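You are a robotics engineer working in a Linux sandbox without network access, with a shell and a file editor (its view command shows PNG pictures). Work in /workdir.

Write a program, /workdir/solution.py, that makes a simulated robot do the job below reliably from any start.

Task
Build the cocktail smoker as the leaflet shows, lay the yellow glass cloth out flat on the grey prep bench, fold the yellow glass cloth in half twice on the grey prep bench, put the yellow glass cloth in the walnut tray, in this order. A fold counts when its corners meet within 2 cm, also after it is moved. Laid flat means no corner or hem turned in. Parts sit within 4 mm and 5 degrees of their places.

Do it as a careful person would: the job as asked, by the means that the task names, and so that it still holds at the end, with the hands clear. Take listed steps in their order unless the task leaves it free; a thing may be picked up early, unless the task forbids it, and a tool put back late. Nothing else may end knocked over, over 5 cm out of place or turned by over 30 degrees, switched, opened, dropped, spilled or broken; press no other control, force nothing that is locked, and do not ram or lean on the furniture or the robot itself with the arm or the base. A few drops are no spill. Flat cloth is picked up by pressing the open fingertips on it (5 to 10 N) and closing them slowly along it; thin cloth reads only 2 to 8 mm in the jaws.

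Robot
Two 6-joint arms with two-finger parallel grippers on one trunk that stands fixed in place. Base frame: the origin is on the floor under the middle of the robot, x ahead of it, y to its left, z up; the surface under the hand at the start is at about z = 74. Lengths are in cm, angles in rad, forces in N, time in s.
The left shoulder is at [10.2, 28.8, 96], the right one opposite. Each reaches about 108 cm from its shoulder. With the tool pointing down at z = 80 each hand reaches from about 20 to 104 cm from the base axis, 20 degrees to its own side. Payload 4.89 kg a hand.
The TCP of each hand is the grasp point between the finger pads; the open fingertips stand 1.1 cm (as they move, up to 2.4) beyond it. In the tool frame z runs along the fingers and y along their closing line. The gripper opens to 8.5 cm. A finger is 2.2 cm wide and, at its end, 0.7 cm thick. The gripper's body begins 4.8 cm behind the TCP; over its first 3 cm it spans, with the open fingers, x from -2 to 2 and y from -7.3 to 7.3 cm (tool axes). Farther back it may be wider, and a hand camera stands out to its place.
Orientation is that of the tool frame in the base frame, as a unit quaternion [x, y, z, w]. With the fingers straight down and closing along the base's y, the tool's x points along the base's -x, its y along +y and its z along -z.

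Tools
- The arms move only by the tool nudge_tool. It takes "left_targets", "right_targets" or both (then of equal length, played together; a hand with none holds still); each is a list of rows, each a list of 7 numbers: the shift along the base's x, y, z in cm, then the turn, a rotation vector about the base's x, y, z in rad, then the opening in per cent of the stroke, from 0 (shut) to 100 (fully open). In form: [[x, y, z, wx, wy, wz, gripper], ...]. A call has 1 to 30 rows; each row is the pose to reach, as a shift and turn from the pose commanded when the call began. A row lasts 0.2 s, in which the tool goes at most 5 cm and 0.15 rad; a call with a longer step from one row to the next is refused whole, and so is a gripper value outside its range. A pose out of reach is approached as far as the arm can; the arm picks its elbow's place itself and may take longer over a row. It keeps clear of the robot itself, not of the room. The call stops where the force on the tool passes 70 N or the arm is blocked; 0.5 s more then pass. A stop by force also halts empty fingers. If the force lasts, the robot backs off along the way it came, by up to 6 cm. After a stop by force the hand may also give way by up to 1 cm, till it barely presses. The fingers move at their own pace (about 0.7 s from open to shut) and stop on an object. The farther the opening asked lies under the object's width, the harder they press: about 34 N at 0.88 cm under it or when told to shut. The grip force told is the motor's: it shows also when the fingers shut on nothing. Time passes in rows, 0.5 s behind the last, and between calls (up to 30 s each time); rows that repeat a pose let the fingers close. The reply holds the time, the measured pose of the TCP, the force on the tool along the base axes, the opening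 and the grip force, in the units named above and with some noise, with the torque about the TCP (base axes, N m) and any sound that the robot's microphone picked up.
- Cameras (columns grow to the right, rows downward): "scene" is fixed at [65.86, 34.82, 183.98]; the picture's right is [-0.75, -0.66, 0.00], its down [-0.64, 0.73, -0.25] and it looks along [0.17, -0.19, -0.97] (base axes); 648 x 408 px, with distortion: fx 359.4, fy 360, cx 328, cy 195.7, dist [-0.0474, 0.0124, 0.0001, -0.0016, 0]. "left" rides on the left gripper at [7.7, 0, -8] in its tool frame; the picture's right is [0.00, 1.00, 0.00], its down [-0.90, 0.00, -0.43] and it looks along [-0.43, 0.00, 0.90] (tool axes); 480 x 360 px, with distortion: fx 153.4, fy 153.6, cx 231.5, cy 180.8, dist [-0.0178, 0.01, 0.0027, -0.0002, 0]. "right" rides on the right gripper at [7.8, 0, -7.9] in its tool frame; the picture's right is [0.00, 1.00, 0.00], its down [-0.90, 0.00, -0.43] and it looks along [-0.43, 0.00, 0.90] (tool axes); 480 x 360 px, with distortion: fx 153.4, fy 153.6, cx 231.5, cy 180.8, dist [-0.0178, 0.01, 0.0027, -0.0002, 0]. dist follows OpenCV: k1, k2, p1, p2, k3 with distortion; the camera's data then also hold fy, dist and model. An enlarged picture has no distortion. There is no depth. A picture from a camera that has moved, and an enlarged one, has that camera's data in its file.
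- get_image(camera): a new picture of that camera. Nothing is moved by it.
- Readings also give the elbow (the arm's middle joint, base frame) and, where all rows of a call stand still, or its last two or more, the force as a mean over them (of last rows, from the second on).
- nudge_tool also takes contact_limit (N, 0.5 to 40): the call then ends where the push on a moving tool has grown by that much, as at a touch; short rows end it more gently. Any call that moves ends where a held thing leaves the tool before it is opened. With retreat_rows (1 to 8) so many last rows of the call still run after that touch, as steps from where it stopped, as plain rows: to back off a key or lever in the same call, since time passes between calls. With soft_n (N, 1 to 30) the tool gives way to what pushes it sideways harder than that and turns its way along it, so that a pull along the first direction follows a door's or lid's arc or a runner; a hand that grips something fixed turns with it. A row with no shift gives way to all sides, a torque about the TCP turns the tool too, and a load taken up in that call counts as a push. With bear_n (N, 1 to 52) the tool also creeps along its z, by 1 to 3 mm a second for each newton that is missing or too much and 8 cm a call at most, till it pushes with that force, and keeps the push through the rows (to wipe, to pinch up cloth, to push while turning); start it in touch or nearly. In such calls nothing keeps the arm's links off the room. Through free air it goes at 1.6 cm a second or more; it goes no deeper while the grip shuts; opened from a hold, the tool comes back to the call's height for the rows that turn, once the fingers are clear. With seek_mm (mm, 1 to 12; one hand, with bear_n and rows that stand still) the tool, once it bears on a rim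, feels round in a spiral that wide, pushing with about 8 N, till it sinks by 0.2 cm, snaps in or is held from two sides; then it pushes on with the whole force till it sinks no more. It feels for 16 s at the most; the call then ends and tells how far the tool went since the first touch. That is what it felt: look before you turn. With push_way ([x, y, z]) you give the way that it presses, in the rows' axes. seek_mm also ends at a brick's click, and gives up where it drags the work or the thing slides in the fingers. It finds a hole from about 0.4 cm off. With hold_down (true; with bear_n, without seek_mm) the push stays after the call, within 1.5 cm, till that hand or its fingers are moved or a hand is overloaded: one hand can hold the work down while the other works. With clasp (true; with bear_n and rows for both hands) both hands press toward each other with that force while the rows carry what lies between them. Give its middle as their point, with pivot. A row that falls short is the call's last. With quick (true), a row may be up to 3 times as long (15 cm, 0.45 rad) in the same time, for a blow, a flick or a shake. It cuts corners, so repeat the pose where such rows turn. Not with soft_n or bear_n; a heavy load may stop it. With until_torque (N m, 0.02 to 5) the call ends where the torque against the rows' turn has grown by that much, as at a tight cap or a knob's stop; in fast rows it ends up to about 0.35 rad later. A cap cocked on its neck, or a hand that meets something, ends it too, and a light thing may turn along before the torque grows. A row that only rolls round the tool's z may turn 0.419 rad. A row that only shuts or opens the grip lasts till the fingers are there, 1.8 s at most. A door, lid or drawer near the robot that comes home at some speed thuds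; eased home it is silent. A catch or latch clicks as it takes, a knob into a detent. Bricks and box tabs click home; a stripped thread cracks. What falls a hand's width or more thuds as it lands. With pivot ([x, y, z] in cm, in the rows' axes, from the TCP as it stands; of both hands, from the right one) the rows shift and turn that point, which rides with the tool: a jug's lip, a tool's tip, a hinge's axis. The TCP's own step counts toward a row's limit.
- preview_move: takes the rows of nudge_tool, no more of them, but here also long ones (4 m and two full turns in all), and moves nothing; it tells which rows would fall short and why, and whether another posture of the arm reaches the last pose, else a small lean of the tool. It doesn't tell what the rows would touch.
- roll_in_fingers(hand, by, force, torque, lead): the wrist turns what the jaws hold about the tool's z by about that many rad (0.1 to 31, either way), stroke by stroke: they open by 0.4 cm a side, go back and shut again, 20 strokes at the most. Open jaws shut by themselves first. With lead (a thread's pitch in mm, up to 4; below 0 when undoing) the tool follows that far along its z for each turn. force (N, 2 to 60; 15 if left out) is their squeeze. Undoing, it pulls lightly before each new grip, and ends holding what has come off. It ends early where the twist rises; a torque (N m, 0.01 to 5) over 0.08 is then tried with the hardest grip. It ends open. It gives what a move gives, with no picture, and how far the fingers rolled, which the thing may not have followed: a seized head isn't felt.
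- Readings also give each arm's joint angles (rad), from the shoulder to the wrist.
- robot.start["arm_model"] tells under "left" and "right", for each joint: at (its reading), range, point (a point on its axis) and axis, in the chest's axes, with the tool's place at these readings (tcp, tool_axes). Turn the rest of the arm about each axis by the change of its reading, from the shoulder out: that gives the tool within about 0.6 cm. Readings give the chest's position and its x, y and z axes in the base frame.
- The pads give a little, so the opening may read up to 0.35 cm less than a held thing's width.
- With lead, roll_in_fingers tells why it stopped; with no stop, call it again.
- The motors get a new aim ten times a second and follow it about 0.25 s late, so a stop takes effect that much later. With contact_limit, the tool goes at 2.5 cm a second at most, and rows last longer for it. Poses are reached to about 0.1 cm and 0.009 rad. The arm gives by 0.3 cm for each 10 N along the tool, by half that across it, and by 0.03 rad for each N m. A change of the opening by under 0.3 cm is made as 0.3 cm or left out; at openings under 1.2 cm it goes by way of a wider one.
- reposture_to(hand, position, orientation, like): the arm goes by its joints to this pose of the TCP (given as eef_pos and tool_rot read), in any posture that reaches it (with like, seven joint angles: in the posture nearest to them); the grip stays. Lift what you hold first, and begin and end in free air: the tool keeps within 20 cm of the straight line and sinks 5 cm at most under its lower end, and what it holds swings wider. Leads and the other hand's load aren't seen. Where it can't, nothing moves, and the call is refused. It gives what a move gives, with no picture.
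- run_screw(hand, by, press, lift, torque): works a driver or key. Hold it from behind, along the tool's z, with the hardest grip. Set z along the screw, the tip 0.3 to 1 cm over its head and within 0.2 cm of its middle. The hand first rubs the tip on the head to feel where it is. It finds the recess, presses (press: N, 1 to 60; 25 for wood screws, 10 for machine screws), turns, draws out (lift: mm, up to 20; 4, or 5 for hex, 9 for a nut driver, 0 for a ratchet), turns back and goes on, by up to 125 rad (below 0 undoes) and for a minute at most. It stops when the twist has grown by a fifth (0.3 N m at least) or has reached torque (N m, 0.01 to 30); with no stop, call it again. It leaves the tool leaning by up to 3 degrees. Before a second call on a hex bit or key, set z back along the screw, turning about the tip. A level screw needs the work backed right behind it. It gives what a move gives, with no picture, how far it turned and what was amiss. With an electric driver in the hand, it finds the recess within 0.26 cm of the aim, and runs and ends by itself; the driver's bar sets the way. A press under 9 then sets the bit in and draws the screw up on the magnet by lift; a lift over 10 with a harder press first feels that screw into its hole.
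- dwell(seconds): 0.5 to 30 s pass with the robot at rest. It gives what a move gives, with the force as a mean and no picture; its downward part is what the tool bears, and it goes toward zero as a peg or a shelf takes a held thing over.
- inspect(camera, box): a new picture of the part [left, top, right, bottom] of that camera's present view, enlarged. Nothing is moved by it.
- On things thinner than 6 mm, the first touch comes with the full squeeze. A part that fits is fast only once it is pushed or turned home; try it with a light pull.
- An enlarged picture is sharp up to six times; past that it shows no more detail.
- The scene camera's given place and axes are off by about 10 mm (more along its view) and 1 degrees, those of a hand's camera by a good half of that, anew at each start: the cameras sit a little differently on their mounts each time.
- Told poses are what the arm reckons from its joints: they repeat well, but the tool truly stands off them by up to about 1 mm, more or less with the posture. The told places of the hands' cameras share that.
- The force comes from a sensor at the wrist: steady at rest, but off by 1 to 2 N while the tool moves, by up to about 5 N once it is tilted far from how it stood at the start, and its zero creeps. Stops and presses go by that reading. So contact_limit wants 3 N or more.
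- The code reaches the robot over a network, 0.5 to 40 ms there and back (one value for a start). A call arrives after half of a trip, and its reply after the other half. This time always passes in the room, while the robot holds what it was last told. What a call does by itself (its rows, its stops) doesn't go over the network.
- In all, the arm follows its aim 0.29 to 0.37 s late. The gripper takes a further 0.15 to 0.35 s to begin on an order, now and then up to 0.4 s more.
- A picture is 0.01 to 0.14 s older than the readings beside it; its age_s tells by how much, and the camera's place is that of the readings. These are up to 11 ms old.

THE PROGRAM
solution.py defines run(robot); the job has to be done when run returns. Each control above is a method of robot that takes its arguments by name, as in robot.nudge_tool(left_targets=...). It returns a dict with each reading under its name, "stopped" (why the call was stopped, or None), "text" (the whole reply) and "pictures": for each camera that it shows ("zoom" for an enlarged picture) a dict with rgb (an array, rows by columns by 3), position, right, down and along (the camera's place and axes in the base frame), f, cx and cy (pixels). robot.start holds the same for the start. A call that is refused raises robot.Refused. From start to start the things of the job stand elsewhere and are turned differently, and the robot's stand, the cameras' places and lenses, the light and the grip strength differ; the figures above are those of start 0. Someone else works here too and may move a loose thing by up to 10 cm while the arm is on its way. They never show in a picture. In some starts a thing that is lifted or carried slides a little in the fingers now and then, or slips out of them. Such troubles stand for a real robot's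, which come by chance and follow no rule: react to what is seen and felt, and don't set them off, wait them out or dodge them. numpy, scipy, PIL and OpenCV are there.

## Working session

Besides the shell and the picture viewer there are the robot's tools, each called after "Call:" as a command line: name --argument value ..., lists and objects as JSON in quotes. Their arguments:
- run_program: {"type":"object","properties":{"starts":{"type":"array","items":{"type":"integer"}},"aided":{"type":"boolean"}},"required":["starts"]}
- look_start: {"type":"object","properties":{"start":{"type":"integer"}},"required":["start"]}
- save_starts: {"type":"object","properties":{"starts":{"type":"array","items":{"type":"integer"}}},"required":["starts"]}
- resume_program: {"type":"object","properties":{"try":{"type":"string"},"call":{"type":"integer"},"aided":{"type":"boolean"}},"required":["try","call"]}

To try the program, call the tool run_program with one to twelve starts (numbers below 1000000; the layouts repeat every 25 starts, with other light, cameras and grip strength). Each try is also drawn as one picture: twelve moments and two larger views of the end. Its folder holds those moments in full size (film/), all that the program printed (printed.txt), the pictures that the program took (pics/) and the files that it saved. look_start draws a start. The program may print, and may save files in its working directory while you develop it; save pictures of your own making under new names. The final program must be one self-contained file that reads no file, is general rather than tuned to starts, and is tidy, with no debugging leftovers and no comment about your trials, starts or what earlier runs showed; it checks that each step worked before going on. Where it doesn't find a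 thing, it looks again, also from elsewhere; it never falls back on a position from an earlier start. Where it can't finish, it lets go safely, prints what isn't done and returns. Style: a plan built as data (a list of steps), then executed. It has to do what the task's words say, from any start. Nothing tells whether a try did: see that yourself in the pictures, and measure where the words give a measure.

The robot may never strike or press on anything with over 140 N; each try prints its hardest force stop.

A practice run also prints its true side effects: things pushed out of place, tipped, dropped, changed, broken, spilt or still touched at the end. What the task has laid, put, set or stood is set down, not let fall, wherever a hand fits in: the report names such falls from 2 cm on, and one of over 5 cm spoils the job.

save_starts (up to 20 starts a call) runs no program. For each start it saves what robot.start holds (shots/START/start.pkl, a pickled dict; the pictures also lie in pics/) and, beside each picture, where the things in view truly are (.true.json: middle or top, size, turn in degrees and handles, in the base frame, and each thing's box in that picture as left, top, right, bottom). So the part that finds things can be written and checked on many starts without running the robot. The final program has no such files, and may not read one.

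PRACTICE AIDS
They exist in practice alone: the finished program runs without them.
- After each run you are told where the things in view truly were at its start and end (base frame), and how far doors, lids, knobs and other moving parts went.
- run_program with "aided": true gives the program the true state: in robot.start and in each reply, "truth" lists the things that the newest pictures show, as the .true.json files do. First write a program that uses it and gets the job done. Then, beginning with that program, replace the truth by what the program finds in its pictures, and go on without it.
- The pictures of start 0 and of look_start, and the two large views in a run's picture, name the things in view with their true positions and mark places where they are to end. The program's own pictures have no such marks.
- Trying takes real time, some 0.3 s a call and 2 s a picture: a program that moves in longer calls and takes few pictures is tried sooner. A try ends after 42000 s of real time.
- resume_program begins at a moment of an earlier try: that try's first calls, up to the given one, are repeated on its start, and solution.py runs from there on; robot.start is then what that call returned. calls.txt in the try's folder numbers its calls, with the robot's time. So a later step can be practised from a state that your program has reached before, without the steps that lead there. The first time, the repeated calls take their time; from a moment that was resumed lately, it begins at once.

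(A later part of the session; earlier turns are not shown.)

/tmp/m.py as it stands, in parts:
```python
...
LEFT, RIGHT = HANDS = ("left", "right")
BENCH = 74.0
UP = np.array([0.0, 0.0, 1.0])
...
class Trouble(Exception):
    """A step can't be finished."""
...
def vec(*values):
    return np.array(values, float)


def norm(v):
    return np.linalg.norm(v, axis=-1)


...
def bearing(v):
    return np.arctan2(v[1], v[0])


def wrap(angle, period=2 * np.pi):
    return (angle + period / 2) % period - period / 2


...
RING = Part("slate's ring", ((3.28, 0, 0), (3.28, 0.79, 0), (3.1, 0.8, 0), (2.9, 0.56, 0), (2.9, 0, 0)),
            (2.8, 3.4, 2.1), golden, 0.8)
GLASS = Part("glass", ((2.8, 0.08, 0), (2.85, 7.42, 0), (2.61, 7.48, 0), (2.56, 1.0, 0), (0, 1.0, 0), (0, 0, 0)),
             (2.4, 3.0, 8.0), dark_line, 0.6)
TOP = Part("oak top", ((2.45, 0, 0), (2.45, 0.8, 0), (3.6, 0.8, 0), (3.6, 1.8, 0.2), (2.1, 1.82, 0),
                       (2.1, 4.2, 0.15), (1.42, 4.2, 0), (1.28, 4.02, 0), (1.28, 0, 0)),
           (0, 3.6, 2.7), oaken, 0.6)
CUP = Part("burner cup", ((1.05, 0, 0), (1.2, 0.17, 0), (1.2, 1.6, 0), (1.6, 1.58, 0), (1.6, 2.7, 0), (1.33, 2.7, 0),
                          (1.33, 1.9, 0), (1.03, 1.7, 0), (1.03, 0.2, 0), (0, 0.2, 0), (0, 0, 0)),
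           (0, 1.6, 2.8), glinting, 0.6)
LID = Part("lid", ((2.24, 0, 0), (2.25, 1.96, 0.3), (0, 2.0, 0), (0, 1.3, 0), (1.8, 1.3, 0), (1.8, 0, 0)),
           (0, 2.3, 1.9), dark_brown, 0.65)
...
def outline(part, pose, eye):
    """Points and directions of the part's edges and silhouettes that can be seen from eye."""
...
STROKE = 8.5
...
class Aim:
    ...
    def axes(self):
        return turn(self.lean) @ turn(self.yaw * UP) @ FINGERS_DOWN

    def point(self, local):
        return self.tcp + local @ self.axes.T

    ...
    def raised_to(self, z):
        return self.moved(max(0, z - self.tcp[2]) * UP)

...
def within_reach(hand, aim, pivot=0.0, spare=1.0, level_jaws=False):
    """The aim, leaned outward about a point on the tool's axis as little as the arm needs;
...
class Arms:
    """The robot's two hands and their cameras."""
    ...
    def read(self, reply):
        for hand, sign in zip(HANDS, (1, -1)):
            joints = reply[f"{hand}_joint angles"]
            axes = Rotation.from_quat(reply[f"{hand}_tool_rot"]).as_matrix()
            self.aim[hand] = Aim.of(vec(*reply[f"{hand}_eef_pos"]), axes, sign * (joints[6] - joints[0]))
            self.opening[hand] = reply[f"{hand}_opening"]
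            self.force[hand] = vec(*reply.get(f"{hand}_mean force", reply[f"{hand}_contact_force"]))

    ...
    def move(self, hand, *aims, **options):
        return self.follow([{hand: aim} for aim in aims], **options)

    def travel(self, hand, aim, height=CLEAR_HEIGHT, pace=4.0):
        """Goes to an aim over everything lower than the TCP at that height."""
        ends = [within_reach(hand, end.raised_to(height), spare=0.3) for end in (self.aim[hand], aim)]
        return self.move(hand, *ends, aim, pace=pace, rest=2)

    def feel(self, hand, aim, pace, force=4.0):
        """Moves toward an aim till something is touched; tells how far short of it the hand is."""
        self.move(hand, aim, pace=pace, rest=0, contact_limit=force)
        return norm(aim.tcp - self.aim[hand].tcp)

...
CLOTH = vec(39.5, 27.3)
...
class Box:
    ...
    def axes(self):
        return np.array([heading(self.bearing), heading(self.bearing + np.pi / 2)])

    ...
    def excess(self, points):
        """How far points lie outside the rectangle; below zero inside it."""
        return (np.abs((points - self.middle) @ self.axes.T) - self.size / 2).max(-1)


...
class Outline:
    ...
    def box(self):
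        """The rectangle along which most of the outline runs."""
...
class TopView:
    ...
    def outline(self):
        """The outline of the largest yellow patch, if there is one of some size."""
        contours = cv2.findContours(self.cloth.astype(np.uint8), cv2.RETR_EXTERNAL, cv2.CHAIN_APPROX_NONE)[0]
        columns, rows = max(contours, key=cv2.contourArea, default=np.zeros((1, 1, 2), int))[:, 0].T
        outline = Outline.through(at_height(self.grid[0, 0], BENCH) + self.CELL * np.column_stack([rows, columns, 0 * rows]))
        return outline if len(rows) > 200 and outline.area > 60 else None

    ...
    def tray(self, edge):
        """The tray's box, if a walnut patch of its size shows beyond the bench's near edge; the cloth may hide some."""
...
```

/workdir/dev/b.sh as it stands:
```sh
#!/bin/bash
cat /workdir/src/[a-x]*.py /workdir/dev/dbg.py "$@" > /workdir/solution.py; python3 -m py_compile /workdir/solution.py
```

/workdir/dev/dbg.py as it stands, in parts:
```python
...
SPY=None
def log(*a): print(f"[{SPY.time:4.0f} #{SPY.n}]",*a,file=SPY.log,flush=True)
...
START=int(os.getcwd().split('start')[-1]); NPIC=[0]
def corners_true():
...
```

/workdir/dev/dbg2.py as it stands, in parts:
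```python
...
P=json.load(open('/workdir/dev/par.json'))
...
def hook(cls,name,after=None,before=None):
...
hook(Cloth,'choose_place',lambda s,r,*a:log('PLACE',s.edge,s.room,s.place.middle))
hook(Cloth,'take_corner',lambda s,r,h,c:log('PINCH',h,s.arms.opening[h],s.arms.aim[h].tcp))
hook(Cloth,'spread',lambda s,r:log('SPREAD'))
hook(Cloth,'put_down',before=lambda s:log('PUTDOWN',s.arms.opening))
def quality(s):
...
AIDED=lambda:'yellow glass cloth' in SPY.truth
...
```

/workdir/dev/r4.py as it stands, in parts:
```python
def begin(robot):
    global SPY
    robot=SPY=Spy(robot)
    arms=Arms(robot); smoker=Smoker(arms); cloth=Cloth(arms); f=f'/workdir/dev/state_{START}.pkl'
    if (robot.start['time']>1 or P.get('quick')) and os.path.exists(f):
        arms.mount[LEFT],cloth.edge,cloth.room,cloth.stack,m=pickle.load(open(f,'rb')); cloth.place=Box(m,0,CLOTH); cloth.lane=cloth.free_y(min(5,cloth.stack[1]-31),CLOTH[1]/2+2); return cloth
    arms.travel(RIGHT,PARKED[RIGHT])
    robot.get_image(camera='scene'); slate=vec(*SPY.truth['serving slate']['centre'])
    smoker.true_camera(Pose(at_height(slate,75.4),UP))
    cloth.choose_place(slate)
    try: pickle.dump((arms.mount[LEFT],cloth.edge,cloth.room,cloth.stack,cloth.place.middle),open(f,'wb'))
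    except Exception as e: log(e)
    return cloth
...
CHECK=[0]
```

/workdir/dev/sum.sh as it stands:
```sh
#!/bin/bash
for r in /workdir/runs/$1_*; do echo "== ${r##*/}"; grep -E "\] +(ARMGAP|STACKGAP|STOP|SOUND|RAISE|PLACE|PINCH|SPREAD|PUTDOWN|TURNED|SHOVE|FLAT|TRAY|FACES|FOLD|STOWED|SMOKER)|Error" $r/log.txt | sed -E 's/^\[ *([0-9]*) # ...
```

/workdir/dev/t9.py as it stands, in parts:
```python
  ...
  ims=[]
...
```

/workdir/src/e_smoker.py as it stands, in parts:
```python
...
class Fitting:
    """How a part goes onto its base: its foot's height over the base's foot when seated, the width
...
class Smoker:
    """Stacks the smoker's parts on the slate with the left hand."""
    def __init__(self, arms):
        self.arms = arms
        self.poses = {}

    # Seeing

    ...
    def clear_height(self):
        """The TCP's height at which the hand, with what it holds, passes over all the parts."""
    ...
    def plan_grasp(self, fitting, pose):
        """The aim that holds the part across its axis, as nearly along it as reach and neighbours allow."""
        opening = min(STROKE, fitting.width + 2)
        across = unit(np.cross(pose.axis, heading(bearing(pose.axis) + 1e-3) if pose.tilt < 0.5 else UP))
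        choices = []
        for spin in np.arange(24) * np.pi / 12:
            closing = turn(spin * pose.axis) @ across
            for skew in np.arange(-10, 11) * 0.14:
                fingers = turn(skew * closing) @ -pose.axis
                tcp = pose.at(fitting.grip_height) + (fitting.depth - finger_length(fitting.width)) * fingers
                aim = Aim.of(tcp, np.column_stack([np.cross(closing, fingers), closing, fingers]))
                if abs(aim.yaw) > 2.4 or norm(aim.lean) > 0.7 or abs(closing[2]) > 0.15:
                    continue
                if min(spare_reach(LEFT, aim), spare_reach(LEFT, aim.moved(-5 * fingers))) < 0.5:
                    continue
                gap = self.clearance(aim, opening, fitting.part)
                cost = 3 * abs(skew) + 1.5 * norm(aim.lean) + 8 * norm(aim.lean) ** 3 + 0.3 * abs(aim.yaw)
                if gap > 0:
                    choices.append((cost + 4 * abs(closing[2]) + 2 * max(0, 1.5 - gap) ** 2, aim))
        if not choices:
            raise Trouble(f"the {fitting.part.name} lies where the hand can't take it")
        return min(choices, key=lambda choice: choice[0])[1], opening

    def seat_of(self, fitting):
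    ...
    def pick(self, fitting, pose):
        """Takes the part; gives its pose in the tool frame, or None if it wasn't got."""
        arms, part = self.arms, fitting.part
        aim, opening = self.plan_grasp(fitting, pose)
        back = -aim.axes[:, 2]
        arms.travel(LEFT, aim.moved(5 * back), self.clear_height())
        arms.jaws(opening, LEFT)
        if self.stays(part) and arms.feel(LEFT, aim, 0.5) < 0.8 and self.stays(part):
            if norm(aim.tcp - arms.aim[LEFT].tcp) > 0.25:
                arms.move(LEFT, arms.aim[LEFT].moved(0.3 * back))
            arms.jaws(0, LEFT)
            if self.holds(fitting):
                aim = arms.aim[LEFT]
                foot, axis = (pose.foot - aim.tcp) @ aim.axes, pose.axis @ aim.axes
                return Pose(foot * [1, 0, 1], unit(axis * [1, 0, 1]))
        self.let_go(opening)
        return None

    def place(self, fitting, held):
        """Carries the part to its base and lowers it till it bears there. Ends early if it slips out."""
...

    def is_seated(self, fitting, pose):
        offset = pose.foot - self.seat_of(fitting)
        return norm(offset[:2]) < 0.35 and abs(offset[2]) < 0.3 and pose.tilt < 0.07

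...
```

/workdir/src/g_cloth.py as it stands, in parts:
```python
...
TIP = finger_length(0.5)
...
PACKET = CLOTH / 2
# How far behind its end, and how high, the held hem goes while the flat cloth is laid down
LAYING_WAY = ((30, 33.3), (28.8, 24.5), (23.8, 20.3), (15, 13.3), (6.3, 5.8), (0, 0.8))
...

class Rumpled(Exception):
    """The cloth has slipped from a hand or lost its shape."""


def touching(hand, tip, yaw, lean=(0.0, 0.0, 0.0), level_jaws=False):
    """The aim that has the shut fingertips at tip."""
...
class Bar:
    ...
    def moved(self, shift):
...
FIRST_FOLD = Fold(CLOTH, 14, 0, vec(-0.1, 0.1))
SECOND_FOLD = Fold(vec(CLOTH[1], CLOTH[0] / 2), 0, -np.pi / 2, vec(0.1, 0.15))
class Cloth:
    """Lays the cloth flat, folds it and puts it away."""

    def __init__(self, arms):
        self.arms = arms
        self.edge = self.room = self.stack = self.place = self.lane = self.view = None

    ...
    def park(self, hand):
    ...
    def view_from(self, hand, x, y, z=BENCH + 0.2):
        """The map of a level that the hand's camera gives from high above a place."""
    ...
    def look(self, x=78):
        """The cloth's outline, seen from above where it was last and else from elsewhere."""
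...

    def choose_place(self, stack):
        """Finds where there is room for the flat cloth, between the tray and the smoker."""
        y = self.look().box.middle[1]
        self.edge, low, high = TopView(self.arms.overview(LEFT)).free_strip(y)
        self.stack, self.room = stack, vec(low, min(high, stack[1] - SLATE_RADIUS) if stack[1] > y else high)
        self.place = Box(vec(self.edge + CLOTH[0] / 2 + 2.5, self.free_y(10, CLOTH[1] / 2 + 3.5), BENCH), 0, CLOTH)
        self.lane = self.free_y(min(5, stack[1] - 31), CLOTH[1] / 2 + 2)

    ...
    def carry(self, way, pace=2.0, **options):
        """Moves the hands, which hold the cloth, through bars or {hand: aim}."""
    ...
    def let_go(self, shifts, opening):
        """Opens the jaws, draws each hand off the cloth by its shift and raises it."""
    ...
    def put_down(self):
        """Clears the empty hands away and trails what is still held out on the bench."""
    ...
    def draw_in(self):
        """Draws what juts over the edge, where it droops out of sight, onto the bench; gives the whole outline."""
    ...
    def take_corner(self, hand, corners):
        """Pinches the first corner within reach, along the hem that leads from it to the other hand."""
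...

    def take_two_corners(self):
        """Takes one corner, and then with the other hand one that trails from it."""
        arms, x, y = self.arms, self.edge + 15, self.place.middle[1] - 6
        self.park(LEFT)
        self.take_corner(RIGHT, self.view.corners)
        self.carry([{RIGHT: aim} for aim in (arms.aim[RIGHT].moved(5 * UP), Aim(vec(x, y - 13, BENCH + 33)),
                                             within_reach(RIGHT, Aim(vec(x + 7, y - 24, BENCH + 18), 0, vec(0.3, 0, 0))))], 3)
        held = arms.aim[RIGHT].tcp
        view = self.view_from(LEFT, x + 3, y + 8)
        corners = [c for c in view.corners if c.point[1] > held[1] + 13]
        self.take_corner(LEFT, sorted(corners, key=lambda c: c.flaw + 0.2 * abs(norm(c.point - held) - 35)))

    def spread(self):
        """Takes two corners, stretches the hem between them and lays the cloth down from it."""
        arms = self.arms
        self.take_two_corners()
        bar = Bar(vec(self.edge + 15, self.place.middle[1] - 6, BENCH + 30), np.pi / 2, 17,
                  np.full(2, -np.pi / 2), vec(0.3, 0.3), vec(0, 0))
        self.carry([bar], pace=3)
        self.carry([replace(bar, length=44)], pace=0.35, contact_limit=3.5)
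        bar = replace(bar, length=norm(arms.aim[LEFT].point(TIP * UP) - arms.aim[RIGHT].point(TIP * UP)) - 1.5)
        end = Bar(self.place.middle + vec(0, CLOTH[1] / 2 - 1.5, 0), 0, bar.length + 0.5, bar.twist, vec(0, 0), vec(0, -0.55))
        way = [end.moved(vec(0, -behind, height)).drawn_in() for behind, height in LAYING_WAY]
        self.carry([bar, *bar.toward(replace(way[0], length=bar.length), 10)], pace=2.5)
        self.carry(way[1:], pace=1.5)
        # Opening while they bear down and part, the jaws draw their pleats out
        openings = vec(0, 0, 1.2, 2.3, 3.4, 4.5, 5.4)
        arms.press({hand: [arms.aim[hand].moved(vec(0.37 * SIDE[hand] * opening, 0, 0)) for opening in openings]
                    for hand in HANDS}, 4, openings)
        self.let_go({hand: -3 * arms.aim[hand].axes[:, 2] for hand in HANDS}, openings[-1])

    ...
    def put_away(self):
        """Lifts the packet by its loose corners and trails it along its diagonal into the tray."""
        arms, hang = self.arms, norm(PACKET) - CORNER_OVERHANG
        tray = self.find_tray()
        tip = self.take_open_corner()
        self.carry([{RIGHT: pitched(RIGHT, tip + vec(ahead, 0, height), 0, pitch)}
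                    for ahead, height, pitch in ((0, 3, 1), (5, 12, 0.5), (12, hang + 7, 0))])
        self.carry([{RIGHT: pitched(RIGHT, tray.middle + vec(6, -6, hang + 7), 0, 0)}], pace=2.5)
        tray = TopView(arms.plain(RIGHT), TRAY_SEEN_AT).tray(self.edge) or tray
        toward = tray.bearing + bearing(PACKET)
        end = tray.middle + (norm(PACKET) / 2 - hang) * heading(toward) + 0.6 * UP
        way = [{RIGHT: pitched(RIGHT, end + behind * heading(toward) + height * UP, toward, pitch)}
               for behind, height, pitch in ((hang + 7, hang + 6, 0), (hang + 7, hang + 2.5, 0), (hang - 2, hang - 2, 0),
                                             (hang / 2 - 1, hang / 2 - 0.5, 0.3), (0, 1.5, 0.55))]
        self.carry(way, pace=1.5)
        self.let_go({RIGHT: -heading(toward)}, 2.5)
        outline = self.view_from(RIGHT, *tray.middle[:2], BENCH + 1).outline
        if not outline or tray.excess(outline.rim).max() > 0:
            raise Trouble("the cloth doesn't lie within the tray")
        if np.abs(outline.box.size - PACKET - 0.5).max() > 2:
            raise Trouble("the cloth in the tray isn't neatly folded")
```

Call:
run_program --starts '[9,0,1,10]' --aided true

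```text
start 9: the program ran to its end; ended at 206 s after 72 calls; force stops 0; side effects: glass cloth is still touched; picture: runs/056_start9/film.png
truly, at the start (base frame, cm): serving slate middle [71.8, 42.8, 75.1], turned -59.0 degrees; small rocks glass middle [94.7, 63.1, 77.8], turned -27.0 degrees; oak smoker top middle [95.9, 38.7, 76.6], turned 148.0 degrees; steel burner cup middle [86.5, 59.1, 76.2], turned 89.0 degrees; dark smoker lid middle [85.5, 39.4, 75.7], turned -90.0 degrees; yellow glass cloth middle [86.9, 13.8, 76.0], its own corners [[89.1, 5.0, 74.1], [77.7, 12.9, 74.4], [75.1, 9.4, 74.4], [100.0, 17.2, 74.1]], 34% lying open; grey prep bench top [101.8, 17.3, 74.0], turned -90.0 degrees; cloth tray top [80.0, -20.4, 74.6], turned -89.0 degrees; walnut tray middle [80.0, -20.4, 75.3], turned -89.0 degrees
truly, at the end (base frame, cm): serving slate middle [71.8, 42.8, 75.1], turned -59.0 degrees; small rocks glass middle [94.7, 63.1, 77.8], turned -27.0 degrees; oak smoker top middle [95.9, 38.7, 76.6], turned 148.0 degrees; steel burner cup middle [86.5, 59.1, 76.2], turned 89.0 degrees; dark smoker lid middle [85.5, 39.4, 75.7], turned -90.0 degrees; yellow glass cloth middle [79.2, -11.2, 79.3], its own corners [[81.8, -1.9, 74.1], [79.5, -5.5, 75.7], [81.7, -24.7, 85.0], [81.5, -2.0, 75.5]], 23% lying open; grey prep bench top [101.8, 17.3, 74.0], turned -90.0 degrees; cloth tray top [80.0, -20.4, 74.6], turned -89.0 degrees; walnut tray middle [80.0, -20.4, 75.3], turned -89.0 degrees; small white bowl middle [70.3, -47.2, 75.4], turned 180.0 degrees; red t-shirt middle [112.9, -23.2, 78.2], its own corners (two of the hem, then the upper outer ends) [[100.6, -23.4, 74.4], [114.4, -21.2, 74.1], [103.7, -35.8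, 74.2], [105.6, -17.0, 74.1]], the middle of its top edge [125.8, -26.2, 74.4], 13% lying open; folded red t-shirt middle [96.4, -56.4, 76.9], turned -89.0 degrees; folded red t-shirt middle [95.8, -55.9, 75.0], turned -91.0 degrees; smoker board middle [91.8, 49.8, 74.4], turned -90.0 degrees

start 0: the program ran to its end; ended at 203 s after 72 calls; force stops 0; side effects: glass cloth is still touched; picture: runs/056_start0/film.png
truly, at the start (base frame, cm): serving slate middle [67.6, 31.7, 75.1], turned -116.0 degrees; small rocks glass middle [90.2, 48.8, 77.8], turned -44.0 degrees; oak smoker top middle [93.7, 28.8, 77.0], turned -179.0 degrees; steel burner cup middle [84.3, 37.9, 76.2], turned -179.0 degrees; dark smoker lid middle [83.4, 31.5, 75.9], turned 87.0 degrees; yellow glass cloth middle [81.9, -1.3, 76.0], its own corners [[84.1, -10.0, 74.1], [72.7, -2.2, 74.4], [70.1, -5.6, 74.4], [95.0, 2.1, 74.1]], 34% lying open; grey prep bench top [96.8, 2.3, 74.0], turned -90.0 degrees; cloth tray top [75.5, -36.6, 74.6], turned -86.0 degrees; walnut tray middle [75.5, -36.6, 75.3], turned -86.0 degrees; smoker board middle [89.4, 33.5, 74.4], turned -89.0 degrees
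truly, at the end (base frame, cm): serving slate middle [67.6, 31.7, 75.1], turned -116.0 degrees; small rocks glass middle [90.2, 48.8, 77.8], turned -44.0 degrees; oak smoker top middle [93.7, 28.8, 77.0], turned -179.0 degrees; steel burner cup middle [84.3, 37.9, 76.2], turned -179.0 degrees; dark smoker lid middle [83.4, 31.5, 75.9], turned 87.0 degrees; yellow glass cloth middle [77.2, -17.1, 77.7], its own corners [[72.0, -30.7, 81.4], [75.8, -16.9, 74.1], [76.4, -0.1, 74.8], [84.2, -11.5, 74.5]], 27% lying open; grey prep bench top [96.8, 2.3, 74.0], turned -90.0 degrees; cloth tray top [75.5, -36.6, 74.6], turned -86.0 degrees; walnut tray middle [75.5, -36.6, 75.3], turned -86.0 degrees; red t-shirt middle [107.9, -38.2, 78.2], its own corners (two of the hem, then the upper outer ends) [[95.6, -38.4, 74.4], [109.4, -36.2, 74.1], [98.7, -50.8, 74.2], [100.6, -32.1, 74.1]], the middle of its top edge [120.8, -41.2, 74.4], 13% lying open; small white bowl middle [65.3, -62.2, 75.4], turned 180.0 degrees; cedar block middle [78.3, -69.2, 78.9], turned -90.0 degrees; smoker board middle [89.4, 33.5, 74.4], turned -89.0 degrees

start 1: the program ran to its end; ended at 196 s after 72 calls; force stops 0; side effects: glass cloth is still touched; picture: runs/056_start1/film.png
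truly, at the start (base frame, cm): serving slate middle [66.4, 44.3, 75.1], turned 167.0 degrees; small rocks glass middle [85.7, 58.8, 77.8], turned 95.0 degrees; oak smoker top middle [90.9, 35.4, 77.0], turned -159.0 degrees; steel burner cup middle [80.4, 49.0, 76.2], turned -144.0 degrees; dark smoker lid middle [80.7, 42.1, 75.9], turned 68.0 degrees; yellow glass cloth middle [81.9, 8.7, 76.0], its own corners [[84.1, 0.0, 74.1], [72.7, 7.8, 74.4], [70.1, 4.4, 74.4], [95.0, 12.1, 74.1]], 34% lying open; grey prep bench top [96.8, 12.3, 74.0], turned -90.0 degrees; cloth tray top [76.2, -19.1, 74.6], turned -80.0 degrees; walnut tray middle [76.2, -19.1, 75.3], turned -80.0 degrees
truly, at the end (base frame, cm): serving slate middle [66.4, 44.3, 75.1], turned 167.0 degrees; small rocks glass middle [85.7, 58.8, 77.8], turned 95.0 degrees; oak smoker top middle [90.9, 35.4, 77.0], turned -159.0 degrees; steel burner cup middle [80.4, 49.0, 76.2], turned -144.0 degrees; dark smoker lid middle [80.7, 42.1, 75.9], turned 68.0 degrees; yellow glass cloth middle [79.0, -17.5, 79.8], its own corners [[76.6, -24.4, 74.7], [72.3, -8.7, 74.7], [83.2, -2.7, 77.1], [78.8, -16.5, 74.7]], 24% lying open; grey prep bench top [96.8, 12.3, 74.0], turned -90.0 degrees; cloth tray top [76.2, -19.1, 74.6], turned -80.0 degrees; walnut tray middle [76.2, -19.1, 75.3], turned -80.0 degrees; red t-shirt middle [107.9, -28.2, 78.2], its own corners (two of the hem, then the upper outer ends) [[95.6, -28.4, 74.4], [109.4, -26.2, 74.1], [98.7, -40.8, 74.2], [100.6, -22.1, 74.1]], the middle of its top edge [120.8, -31.2, 74.4], 13% lying open; small white bowl middle [65.3, -52.2, 75.4], turned 180.0 degrees; smoker board middle [86.8, 44.8, 74.4], turned -90.0 degrees; cedar block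 middle [78.3, -59.2, 78.9], turned -90.0 degrees

start 10: the program ran to its end; ended at 204 s after 72 calls; force stops 0; side effects: glass cloth is still touched; picture: runs/056_start10/film.png
truly, at the start (base frame, cm): serving slate middle [67.2, 53.3, 75.1], turned 4.0 degrees; small rocks glass middle [86.1, 63.8, 77.8], turned 22.0 degrees; oak smoker top middle [92.3, 42.7, 77.0], turned -8.0 degrees; steel burner cup middle [82.3, 48.8, 76.2], turned 99.0 degrees; dark smoker lid middle [82.5, 40.6, 75.9], turned -144.0 degrees; yellow glass cloth middle [81.9, 13.7, 76.0], its own corners [[84.1, 5.0, 74.1], [72.7, 12.8, 74.4], [70.1, 9.4, 74.4], [95.0, 17.1, 74.1]], 34% lying open; grey prep bench top [96.8, 17.3, 74.0], turned -90.0 degrees; cloth tray top [77.9, -20.2, 74.6], turned -97.0 degrees; smoker board middle [87.2, 47.0, 74.4], turned -97.0 degrees; walnut tray middle [77.9, -20.2, 75.3], turned -97.0 degrees
truly, at the end (base frame, cm): serving slate middle [67.2, 53.3, 75.1], turned 4.0 degrees; small rocks glass middle [86.1, 63.8, 77.8], turned 22.0 degrees; oak smoker top middle [92.3, 42.7, 77.0], turned -8.0 degrees; steel burner cup middle [82.3, 48.8, 76.2], turned 99.0 degrees; dark smoker lid middle [82.5, 40.6, 75.9], turned -144.0 degrees; yellow glass cloth middle [75.0, -11.2, 78.3], its own corners [[79.1, 5.7, 74.4], [77.2, -16.0, 81.9], [79.6, -18.4, 78.2], [77.3, 7.8, 74.2]], 38% lying open; grey prep bench top [96.8, 17.3, 74.0], turned -90.0 degrees; walnut tray middle [77.9, -20.2, 75.3], turned -97.0 degrees; small white bowl middle [65.3, -47.2, 75.4], turned 180.0 degrees; cedar block middle [78.3, -54.2, 78.9], turned -90.0 degrees; red t-shirt middle [107.9, -23.2, 78.2], its own corners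 (two of the hem, then the upper outer ends) [[95.6, -23.4, 74.4], [109.4, -21.2, 74.1], [98.7, -35.8, 74.2], [100.6, -17.1, 74.1]], the middle of its top edge [120.8, -26.2, 74.4], 13% lying open; smoker board middle [87.2, 47.0, 74.4], turned -97.0 degrees; folded red t-shirt middle [90.8, -55.9, 75.0], turned -91.0 degrees; folded red t-shirt middle [91.4, -56.5, 76.9], turned -89.0 degrees
```

```bash
cd /workdir; for r in runs/056_*; do echo $r; grep -hE "RES|GAP|STOP" $r/log.txt | sed -E 's/^\[[^]]*\] //; s/  +/ /g' | cut -c1-220; done
```

```text
runs/056_start0
RES round 0 yaw 1.57 true H/L/S/D r [ 0.7 26.4 19.4 41.7] z [14.3 0. 0. 0. ] (D f0.7 r41.6 a-0.19)
RES round 0 yaw 0 true H/L/S/D r [ 0.7 25. 16.6 37.2] z [14.2 0. 0.6 0. ] (- f3.0 r39.5 a-0.17)
RES round 1 yaw 1.57 true H/L/S/D r [11. 20. 11.1 20. ] z [3.2 0.1 5.1 0.4]
RES round 1 yaw 0 true H/L/S/D r [11.2 25.7 11.6 19.9] z [4.9 0.6 3.3 0. ] (- f9.5 r27.1 a-0.13)
RES round 2 yaw 1.57 true H/L/S/D r [ 8. 21. 28.2 37.1] z [6.1 0.1 1.4 0.6] (D f3.3 r36.9 a-0.24) (- f3.8 r35.6 a0.81) (- f3.9 r28.3 a-0.85)
RES round 2 yaw 0 true H/L/S/D r [ 7.6 20. 25.4 33.9] z [7.3 0. 0.4 0.7] (- f1.8 r31.7 a0.72) (- f4.4 r26.0 a-0.75) (D f7.3 r34.3 a0.13)
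runs/056_start1
RES round 0 yaw -1.57 true H/L/S/D r [ 1.1 30. 17.2 35.6] z [13.8 0.6 1.8 0.1] (D f1.2 r35.6 a-0.21) (- f1.3 r29.7 a-0.78)
RES round 0 yaw 0 true H/L/S/D r [ 0.9 33.3 19.8 32.5] z [13.8 0. 3.2 0. ] (L f0.8 r33.4 a1.07) (- f3.4 r38.0 a-0.19)
RES round 1 yaw -1.57 true H/L/S/D r [ 5.2 18.6 7.9 18.5] z [12.7 0.8 6.6 4.1]
RES round 1 yaw 0 true H/L/S/D r [ 6.9 24.7 8.4 23.5] z [12.4 0. 7.6 0.1] (D f3.7 r23.5 a0.67) (- f4.7 r25.9 a-0.63) (- f5.6 r25.1 a-0.71) (- f6.1 r25.7 a0.70) (L f6.2 r25.3 a0.77)
RES round 2 yaw -1.57 true H/L/S/D r [13.2 16.2 14.7 15.3] z [1.9 0.6 0.8 0.9]
RES round 2 yaw 0 true H/L/S/D r [13.7 18.5 14.4 22.8] z [0.6 0.6 0.6 2.9] (- f5.6 r23.4 a1.02) (- f8.1 r24.6 a-0.11)
runs/056_start10
RES round 0 yaw 0 true H/L/S/D r [ 0.7 34.7 17.9 36.5] z [13.8 0. 3.5 0.2] (L f0.8 r34.8 a0.94) (- f1.2 r35.8 a-0.80)
RES round 0 yaw -1.57 true H/L/S/D r [ 0.9 30.8 17.6 36. ] z [13.8 0.3 2.7 0.2] (D f0.9 r36.1 a-0.19) (- f1.1 r30.2 a-0.76) (- f5.6 r32.1 a0.90)
RES round 1 yaw 0 true H/L/S/D r [ 0.9 28.5 19.8 35.6] z [13.7 0. 2.5 0.2] (L f1.2 r28.3 a-0.88) (- f3.4 r35.8 a0.99) (- f3.8 r38.4 a0.10)
RES round 1 yaw -1.57 true H/L/S/D r [ 1.1 26.7 21.8 34.7] z [13.8 0. 2.8 0. ] (- f2.4 r33.2 a0.69) (- f6.3 r36.5 a-0.39)
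RES round 2 yaw 0 true H/L/S/D r [10.5 33.3 11.9 34.9] z [3.8 1.5 2.1 0.2] (D f1.6 r34.9 a-0.02) (- f3.0 r29.9 a0.98) (- f9.1 r33.1 a-0.46)
RES round 2 yaw -1.57 true H/L/S/D r [ 9.2 31.7 11.3 33.5] z [7.8 0.3 4.1 0.1] (- f2.8 r31.7 a0.70) (D f3.8 r33.5 a-0.31)
runs/056_start9
RES round 0 yaw 0 true H/L/S/D r [ 0.9 34.8 18.2 34.6] z [13.8 0. 4. 0.5] (L f1.2 r34.9 a0.93) (- f2.7 r38.3 a-0.34)
RES round 0 yaw 1.57 true H/L/S/D r [ 0.7 34.5 22.7 38.2] z [13.8 1. 2.4 0. ] (- f2.3 r23.3 a0.46) (- f5.3 r36.7 a0.76) (D f8.6 r38.1 a-0.96)
RES round 1 yaw 0 true H/L/S/D r [ 2.2 34.1 22.2 34.3] z [13.8 0. 1.9 0. ] (L f1.6 r34.4 a0.73) (- f4.7 r34.8 a-0.83) (- f6.0 r35.5 a0.17)
RES round 1 yaw 1.57 true H/L/S/D r [ 1.8 30.9 20. 34.4] z [13.9 0.1 2.3 0. ] (- f5.4 r39.1 a-0.25)
RES round 2 yaw 0 true H/L/S/D r [ 2.9 22.2 17.7 28.7] z [11.7 0.4 0.7 1.1] (- f7.1 r29.4 a0.50)
RES round 2 yaw 1.57 true H/L/S/D r [ 3.3 25.3 22.3 26.1] z [10.9 1.4 1.6 0. ] (- f3.8 r28.3 a0.76) (- f4.4 r27.8 a-0.84)
```

```bash
cd /workdir; python3 dev/tv.py 5 056_start9:0,1,2,3,4 056_start10:0,1,2,3,4 056_start0:1,2,3,4,6
```

```text
(no output)
```

View /workdir/view/a.png

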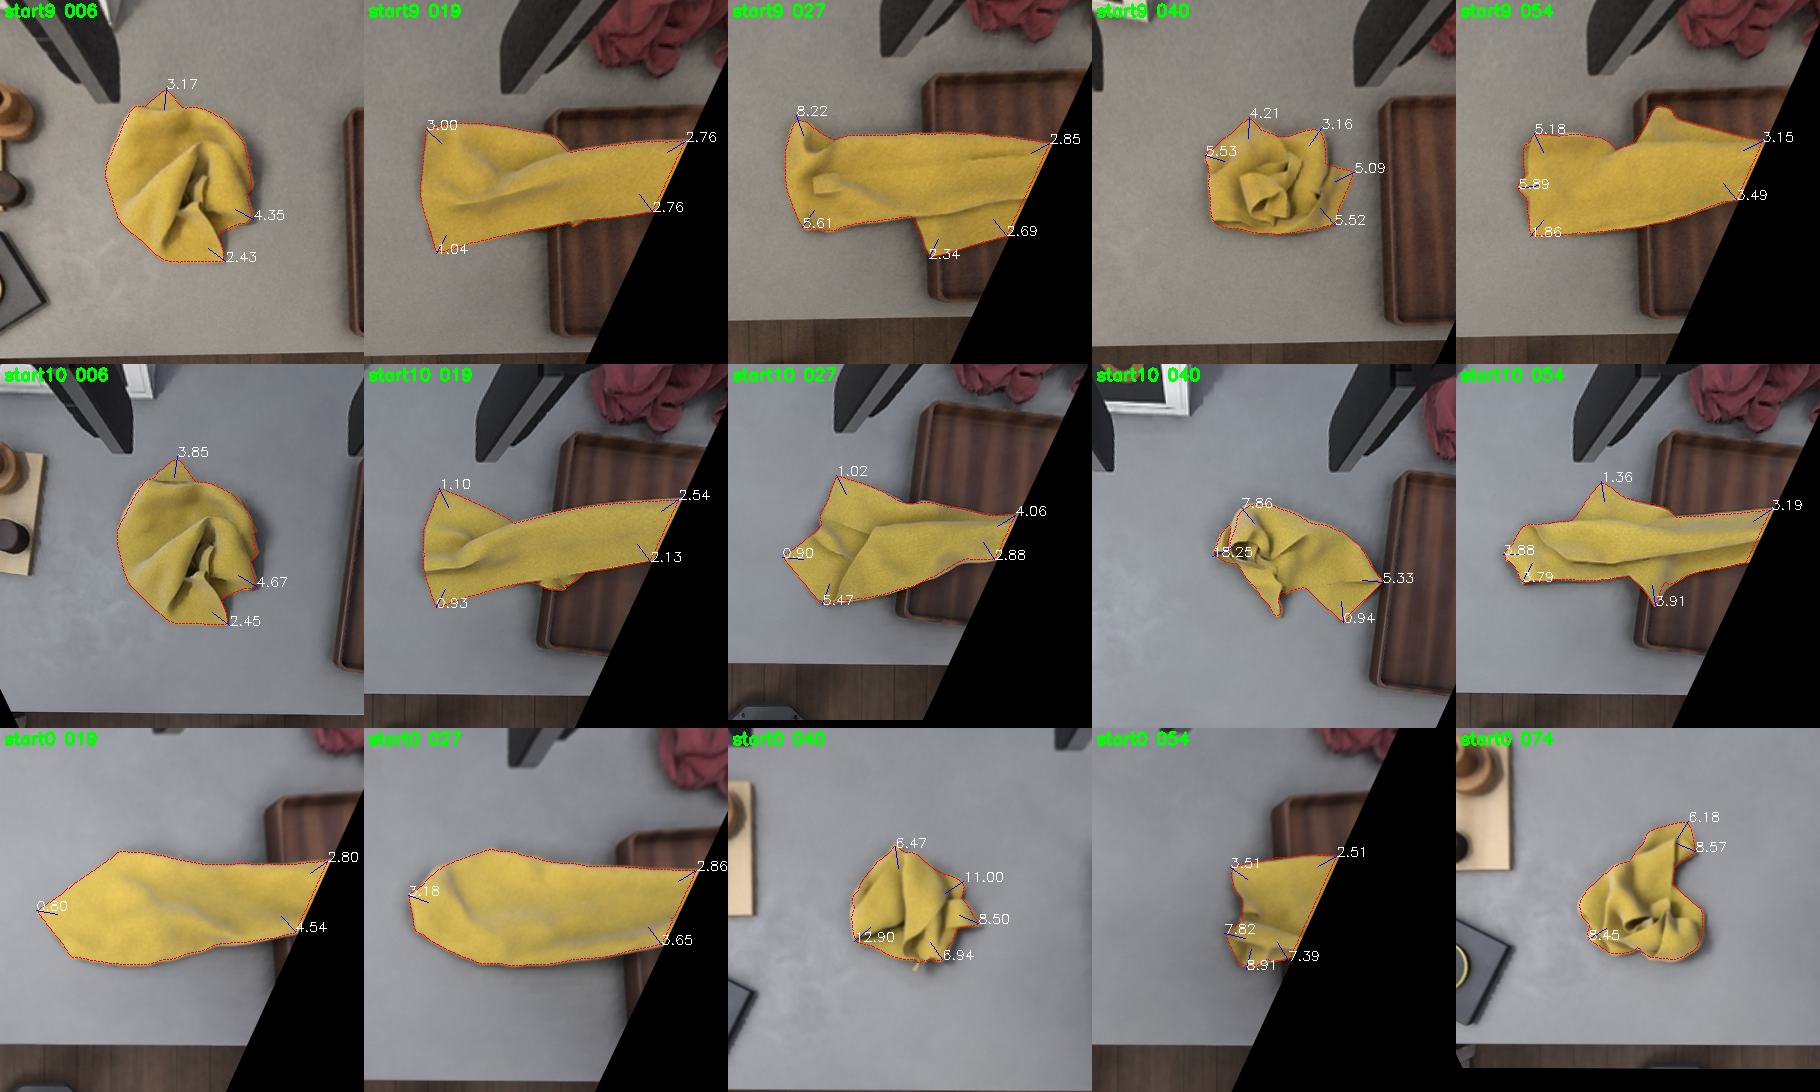

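```bash
cd /workdir; python3 - <<'EOF'
p='src/g_cloth.py'; s=open(p).read()
def rep(a,b,n=1):
    global s
    assert s.count(a)==n,(a,s.count(a)); s=s.replace(a,b)
def swap(a,b,new):
    global s
    i=s.index(a); j=s.index(b,i); s=s[:i]+new+s[j:]
rep("# How far behind its end,","""# The ways of a held corner, from the middle of the cloth's place: a low one, and one on which the cloth hangs free first
TRAILS = (((-7, -19, 31), (0, -30, 16)), ((-3, -2, 40), (-3, 8, 50), (-3, 0, 42), (-3, -14, 30), (-3, -37, 14)))
# How far behind its end,""")
swap("    def take_two_corners(","    def spread(",'''    def take_two_corners(self):
        """Takes one corner, trails the cloth from it and takes with the other hand a corner whose hem leads there."""
        arms, middle = self.arms, self.place.middle

        def doubt(corner):
            line = arms.aim[RIGHT].tcp - corner.point
            astray = abs(abs(wrap(corner.inward - bearing(line))) - np.pi / 4)
            return corner.flaw + 4 * max(0, astray - 0.35) + 0.2 * max(0, 27 - norm(line))

        self.park(LEFT)
        self.take_corner(RIGHT, self.view.corners)
        for trail in TRAILS:
            self.park(LEFT)
            way = [arms.aim[RIGHT].moved(5 * UP), *(touching(RIGHT, middle + shift, 0, vec(0.3, 0, 0)) for shift in trail)]
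            self.carry([{RIGHT: aim} for aim in way], pace=3)
            view = self.view_from(LEFT, middle[0] - 4, middle[1] + 2)
            corners = sorted((corner for corner in view.corners if corner.point[1] > way[-1].tcp[1] + 13), key=doubt)
            if corners and doubt(corners[0]) < 1.7:
                break
        self.take_corner(LEFT, corners)

''')
rep("""        if not outline or tray.excess(outline.rim).max() > 0:
            raise Trouble("the cloth doesn't lie within the tray")
        if np.abs(outline.box.size - PACKET - 0.5).max() > 2:
            raise Trouble("the cloth in the tray isn't neatly folded")
""","""        if not outline or tray.excess(outline.rim).max() > 0 or np.abs(outline.box.size - PACKET - 0.5).max() > 2:
            raise Rumpled
""")
rep('''    def choose_place(self, stack):
        """Finds where there is room for the flat cloth, between the tray and the smoker."""
        y = self.look().box.middle[1]
''','''    def choose_place(self):
        """Finds where there is room for the flat cloth, between the tray and the smoker."""
        y, stack = self.look().box.middle[1], self.smoker.poses[RING].foot
''')
rep('''    def __init__(self, arms):
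        self.arms = arms
        self.edge =''','''    def __init__(self, arms, smoker):
        self.arms, self.smoker = arms, smoker
        self.edge =''')
rep('''class Rumpled(Exception):
    """The cloth has slipped from a hand or lost its shape."""
''','''class Rumpled(Trouble):
    """The cloth has slipped from a hand or lost its shape."""

    def __init__(self):
        super().__init__("the cloth slipped or lost its shape")
''')
open(p,'w').write(s)

p='src/e_smoker.py'; s=open(p).read()
rep("        self.poses = {}\n","        self.poses = {}\n        self.taken_at = None\n")
rep('''        """The aim that holds the part across its axis, as nearly along it as reach and neighbours allow."""''',
    '''        """The aim and opening to take the part across its axis, as nearly along it as reach and neighbours allow."""''')
rep('''        if not choices:
            raise Trouble(f"the {fitting.part.name} lies where the hand can't take it")
        return min(choices, key=lambda choice: choice[0])[1], opening
''','''        return min(choices, key=lambda choice: choice[0], default=(0, None))[1], opening
''')
rep('''        back = -aim.axes[:, 2]
        arms.travel(LEFT, aim.moved(5 * back), self.clear_height())
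''','''        if aim is None:
            del self.poses[part]
            return None
        back = -aim.axes[:, 2]
        arms.travel(LEFT, aim.moved(5 * back), self.clear_height())
''')
rep("                aim = arms.aim[LEFT]\n                foot, axis","                aim = self.taken_at = arms.aim[LEFT]\n                foot, axis")
rep('''    def is_seated(''','''    def put_back(self):
        """Sets a part that is still in the hand down where it was taken."""
        arms = self.arms
        if arms.grip[LEFT] == 0 and arms.opening[LEFT] > 2:
            arms.travel(LEFT, self.taken_at.moved(2 * UP), self.clear_height(), pace=3)
            arms.feel(LEFT, self.taken_at.moved(-0.4 * UP), 0.3)
            self.let_go(min(STROKE, arms.opening[LEFT] + 1.6))

    def is_seated(''')
open(p,'w').write(s)

p='dev/r4.py'; s=open(p).read()
rep("cloth=Cloth(arms)","cloth=Cloth(arms,smoker)")
rep("cloth.choose_place(slate)","cloth.choose_place()")
open(p,'w').write(s)
EOF
cat > src/h_plan.py <<'EOF'


# ---------------------------------------------------------------- the plan

@dataclass(frozen=True)
class Step:
    """A step of the job. Where the cloth gets rumpled in it, the job goes on from the step named by back_to."""
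    name: str
    action: Callable
    arguments: tuple = ()
    back_to: str = ""


def make_plan(smoker, cloth):
    flat = "lay the cloth out flat"
    return [
        Step("take the right hand out of the way", cloth.park, (RIGHT,)),
        Step("find the smoker's parts", smoker.survey),
        Step("stand the glass in the slate's ring", smoker.add, (Fitting(GLASS, RING, 0, 5.72, 5.0, 1.2),)),
        Step("set the oak top on the glass", smoker.add, (Fitting(TOP, GLASS, 6.7, 4.2, 3.2, 0.95),)),
        Step("put the burner cup in the oak top", smoker.add, (Fitting(CUP, TOP, 2.6, 3.15, 2.15, 0.85),)),
        Step("put the lid on the burner cup", smoker.add, (Fitting(LID, CUP, 1.6, 4.47, 1.2, 0.8),)),
        Step("find room for the cloth", cloth.choose_place),
        Step(flat, cloth.lay_flat),
        Step("fold the cloth in half", cloth.fold, (FIRST_FOLD,), back_to=flat),
        Step("fold the cloth in half again", cloth.fold, (SECOND_FOLD,), back_to=flat),
        Step("put the cloth in the tray", cloth.put_away, back_to=flat),
    ]


def run(robot):
    arms = Arms(robot)
    smoker = Smoker(arms)
    cloth = Cloth(arms, smoker)
    plan = make_plan(smoker, cloth)
    names = [step.name for step in plan]
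    done, fresh_starts = 0, 3
    while done < len(plan):
        step = plan[done]
        try:
            step.action(*step.arguments)
            done += 1
        except (Trouble, robot.Refused) as trouble:
            print(f"Couldn't {step.name}: {trouble}.")
            if not (free_hands(robot, smoker, cloth) and isinstance(trouble, Rumpled) and step.back_to and fresh_starts):
                print("Not done:", "; ".join(names[done:]))
                return
            done, fresh_starts = names.index(step.back_to), fresh_starts - 1
    free_hands(robot, smoker, cloth)
    print("The job is done.")


def free_hands(robot, smoker, cloth):
    """Sets down what is held and takes both hands clear; tells whether that worked."""
    try:
        smoker.put_back()
        cloth.put_down()
        return True
    except (Trouble, robot.Refused) as trouble:
        print(f"Couldn't clear the hands: {trouble}.")
        return False
EOF
grep -n "def put_down" -A16 src/g_cloth.py
```

```text
181:    def put_down(self):
182-        """Clears the empty hands away and trails what is still held out on the bench."""
183-        arms = self.arms
184-        holder = next((hand for hand in HANDS if self.holds(hand)), None)
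185-        for hand in HANDS:
186-            if hand != holder:
187-                self.let_go({hand: -3 * arms.aim[hand].axes[:, 2]}, 3)
188-                self.park(hand)
189-        if holder:
190-            end = self.place.middle + vec(-12, 0, 1)
191-            arms.move(holder, within_reach(holder, arms.aim[holder].raised_to(BENCH + 30), TIP, 0.3),
192-                      *(touching(holder, end + vec(ahead, 0, height), 0) for ahead, height in ((14, 40), (18, 24), (0, 0))), pace=3)
193-            self.let_go({holder: np.zeros(3)}, 3)
194-
195-    def drag(self, hand, aim, opening, way, force):
196-        """Sets the fingertips on the cloth at an aim and drags it through a way of (shift, spin)."""
197-        arms = self.arms
```

```bash
cd /workdir; python3 - <<'EOF'
p='src/g_cloth.py'; s=open(p).read()
def rep(a,b,n=1):
    global s
    assert s.count(a)==n,(a,s.count(a)); s=s.replace(a,b)
rep("""                self.let_go({hand: -3 * arms.aim[hand].axes[:, 2]}, 3)
                self.park(hand)
""","""                if arms.grip[hand] < STROKE - 0.5:
                    self.let_go({hand: -3 * arms.aim[hand].axes[:, 2]}, max(3, arms.opening[hand]))
                self.park(hand)
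""")
rep("""            end = self.place.middle + vec(-12, 0, 1)
            arms.move(holder, within_reach(holder, arms.aim[holder].raised_to(BENCH + 30), TIP, 0.3),
                      *(touching(holder, end + vec(ahead, 0, height), 0) for ahead, height in ((14, 40), (18, 24), (0, 0))), pace=3)
            self.let_go({holder: np.zeros(3)}, 3)
""","""            way = [touching(holder, self.place.middle + shift, 0) for shift in ((2, 0, 41), (6, 0, 25), (-12, 0, 1))]
            arms.move(holder, within_reach(holder, arms.aim[holder].raised_to(BENCH + 30), TIP, 0.3), *way, pace=3)
            self.let_go({holder: np.zeros(3)}, 3)
            self.park(holder)
""")
open(p,'w').write(s)
p='dev/dbg2.py'; s=open(p).read()
rep("hook(Cloth,'take_corner',lambda s,r,h,c:log('PINCH',h,s.arms.opening[h],s.arms.aim[h].tcp))",
"""def pinched(s,r,h,c):
    t=''
    if AIDED():
        SPY.get_image(camera='scene'); d=norm(corners_true()[0]-s.arms.aim[h].point(TIP*UP)); t=f"c{d.argmin()}@{d.min():.1f}"
    log('PINCH',h,s.arms.opening[h],t,s.arms.aim[h].tcp)
hook(Cloth,'take_corner',pinched)""")
rep("hook(Cloth,'spread',lambda s,r:log('SPREAD'))","""hook(Cloth,'spread',lambda s,r:log('SPREAD'))
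hook(Cloth,'draw_in',lambda s,r:log('AREA',round(r.area)) if r.area>600 or r.misfit>2 else 0)""")
open(p,'w').write(s)
p='dev/sum.sh'; s=open(p).read()
rep("|SPREAD|","|SPREAD|AREA|")
rep(r"s/^(PINCH) (.)[a-z]* ([0-9.]+).*/p\2\3/",r"s/^(PINCH) (.)[a-z]* ([0-9.]+) *(c[0-9.@]*)?.*/p\2\3\4/")
open(p,'w').write(s)
EOF
cat > dev/r16.py <<'EOF'
def run(robot):
    try:
        cloth=begin(robot); arms=cloth.arms; CHECK[0]=1
        if START in P['heap']:
            cloth.look(); cloth.park(LEFT); cloth.take_corner(RIGHT,cloth.view.corners); m=cloth.place.middle
            cloth.carry([{RIGHT:touching(RIGHT,m+vec(*o),0)} for o in ((-8,-8,15),(-3,-5,45),(0,0,30),(3,-3,15),(-3,2,6),(-4,-4,2))],3)
            cloth.let_go({RIGHT:np.zeros(3)},3)
        for k in range(5):
            try:
                cloth.look()
                if cloth.draw_in().area>0.8*CLOTH.prod() or k==4: break
                cloth.spread()
            except Rumpled: cloth.put_down()
    except Exception as e: log('RAISE',repr(e)); log(traceback.format_exc())
EOF
echo '{"quick":1,"heap":[0,1,10,4,5]}' > dev/par.json; dev/b.sh dev/r4.py dev/dbg2.py dev/r16.py
```

```text
(no output)
```

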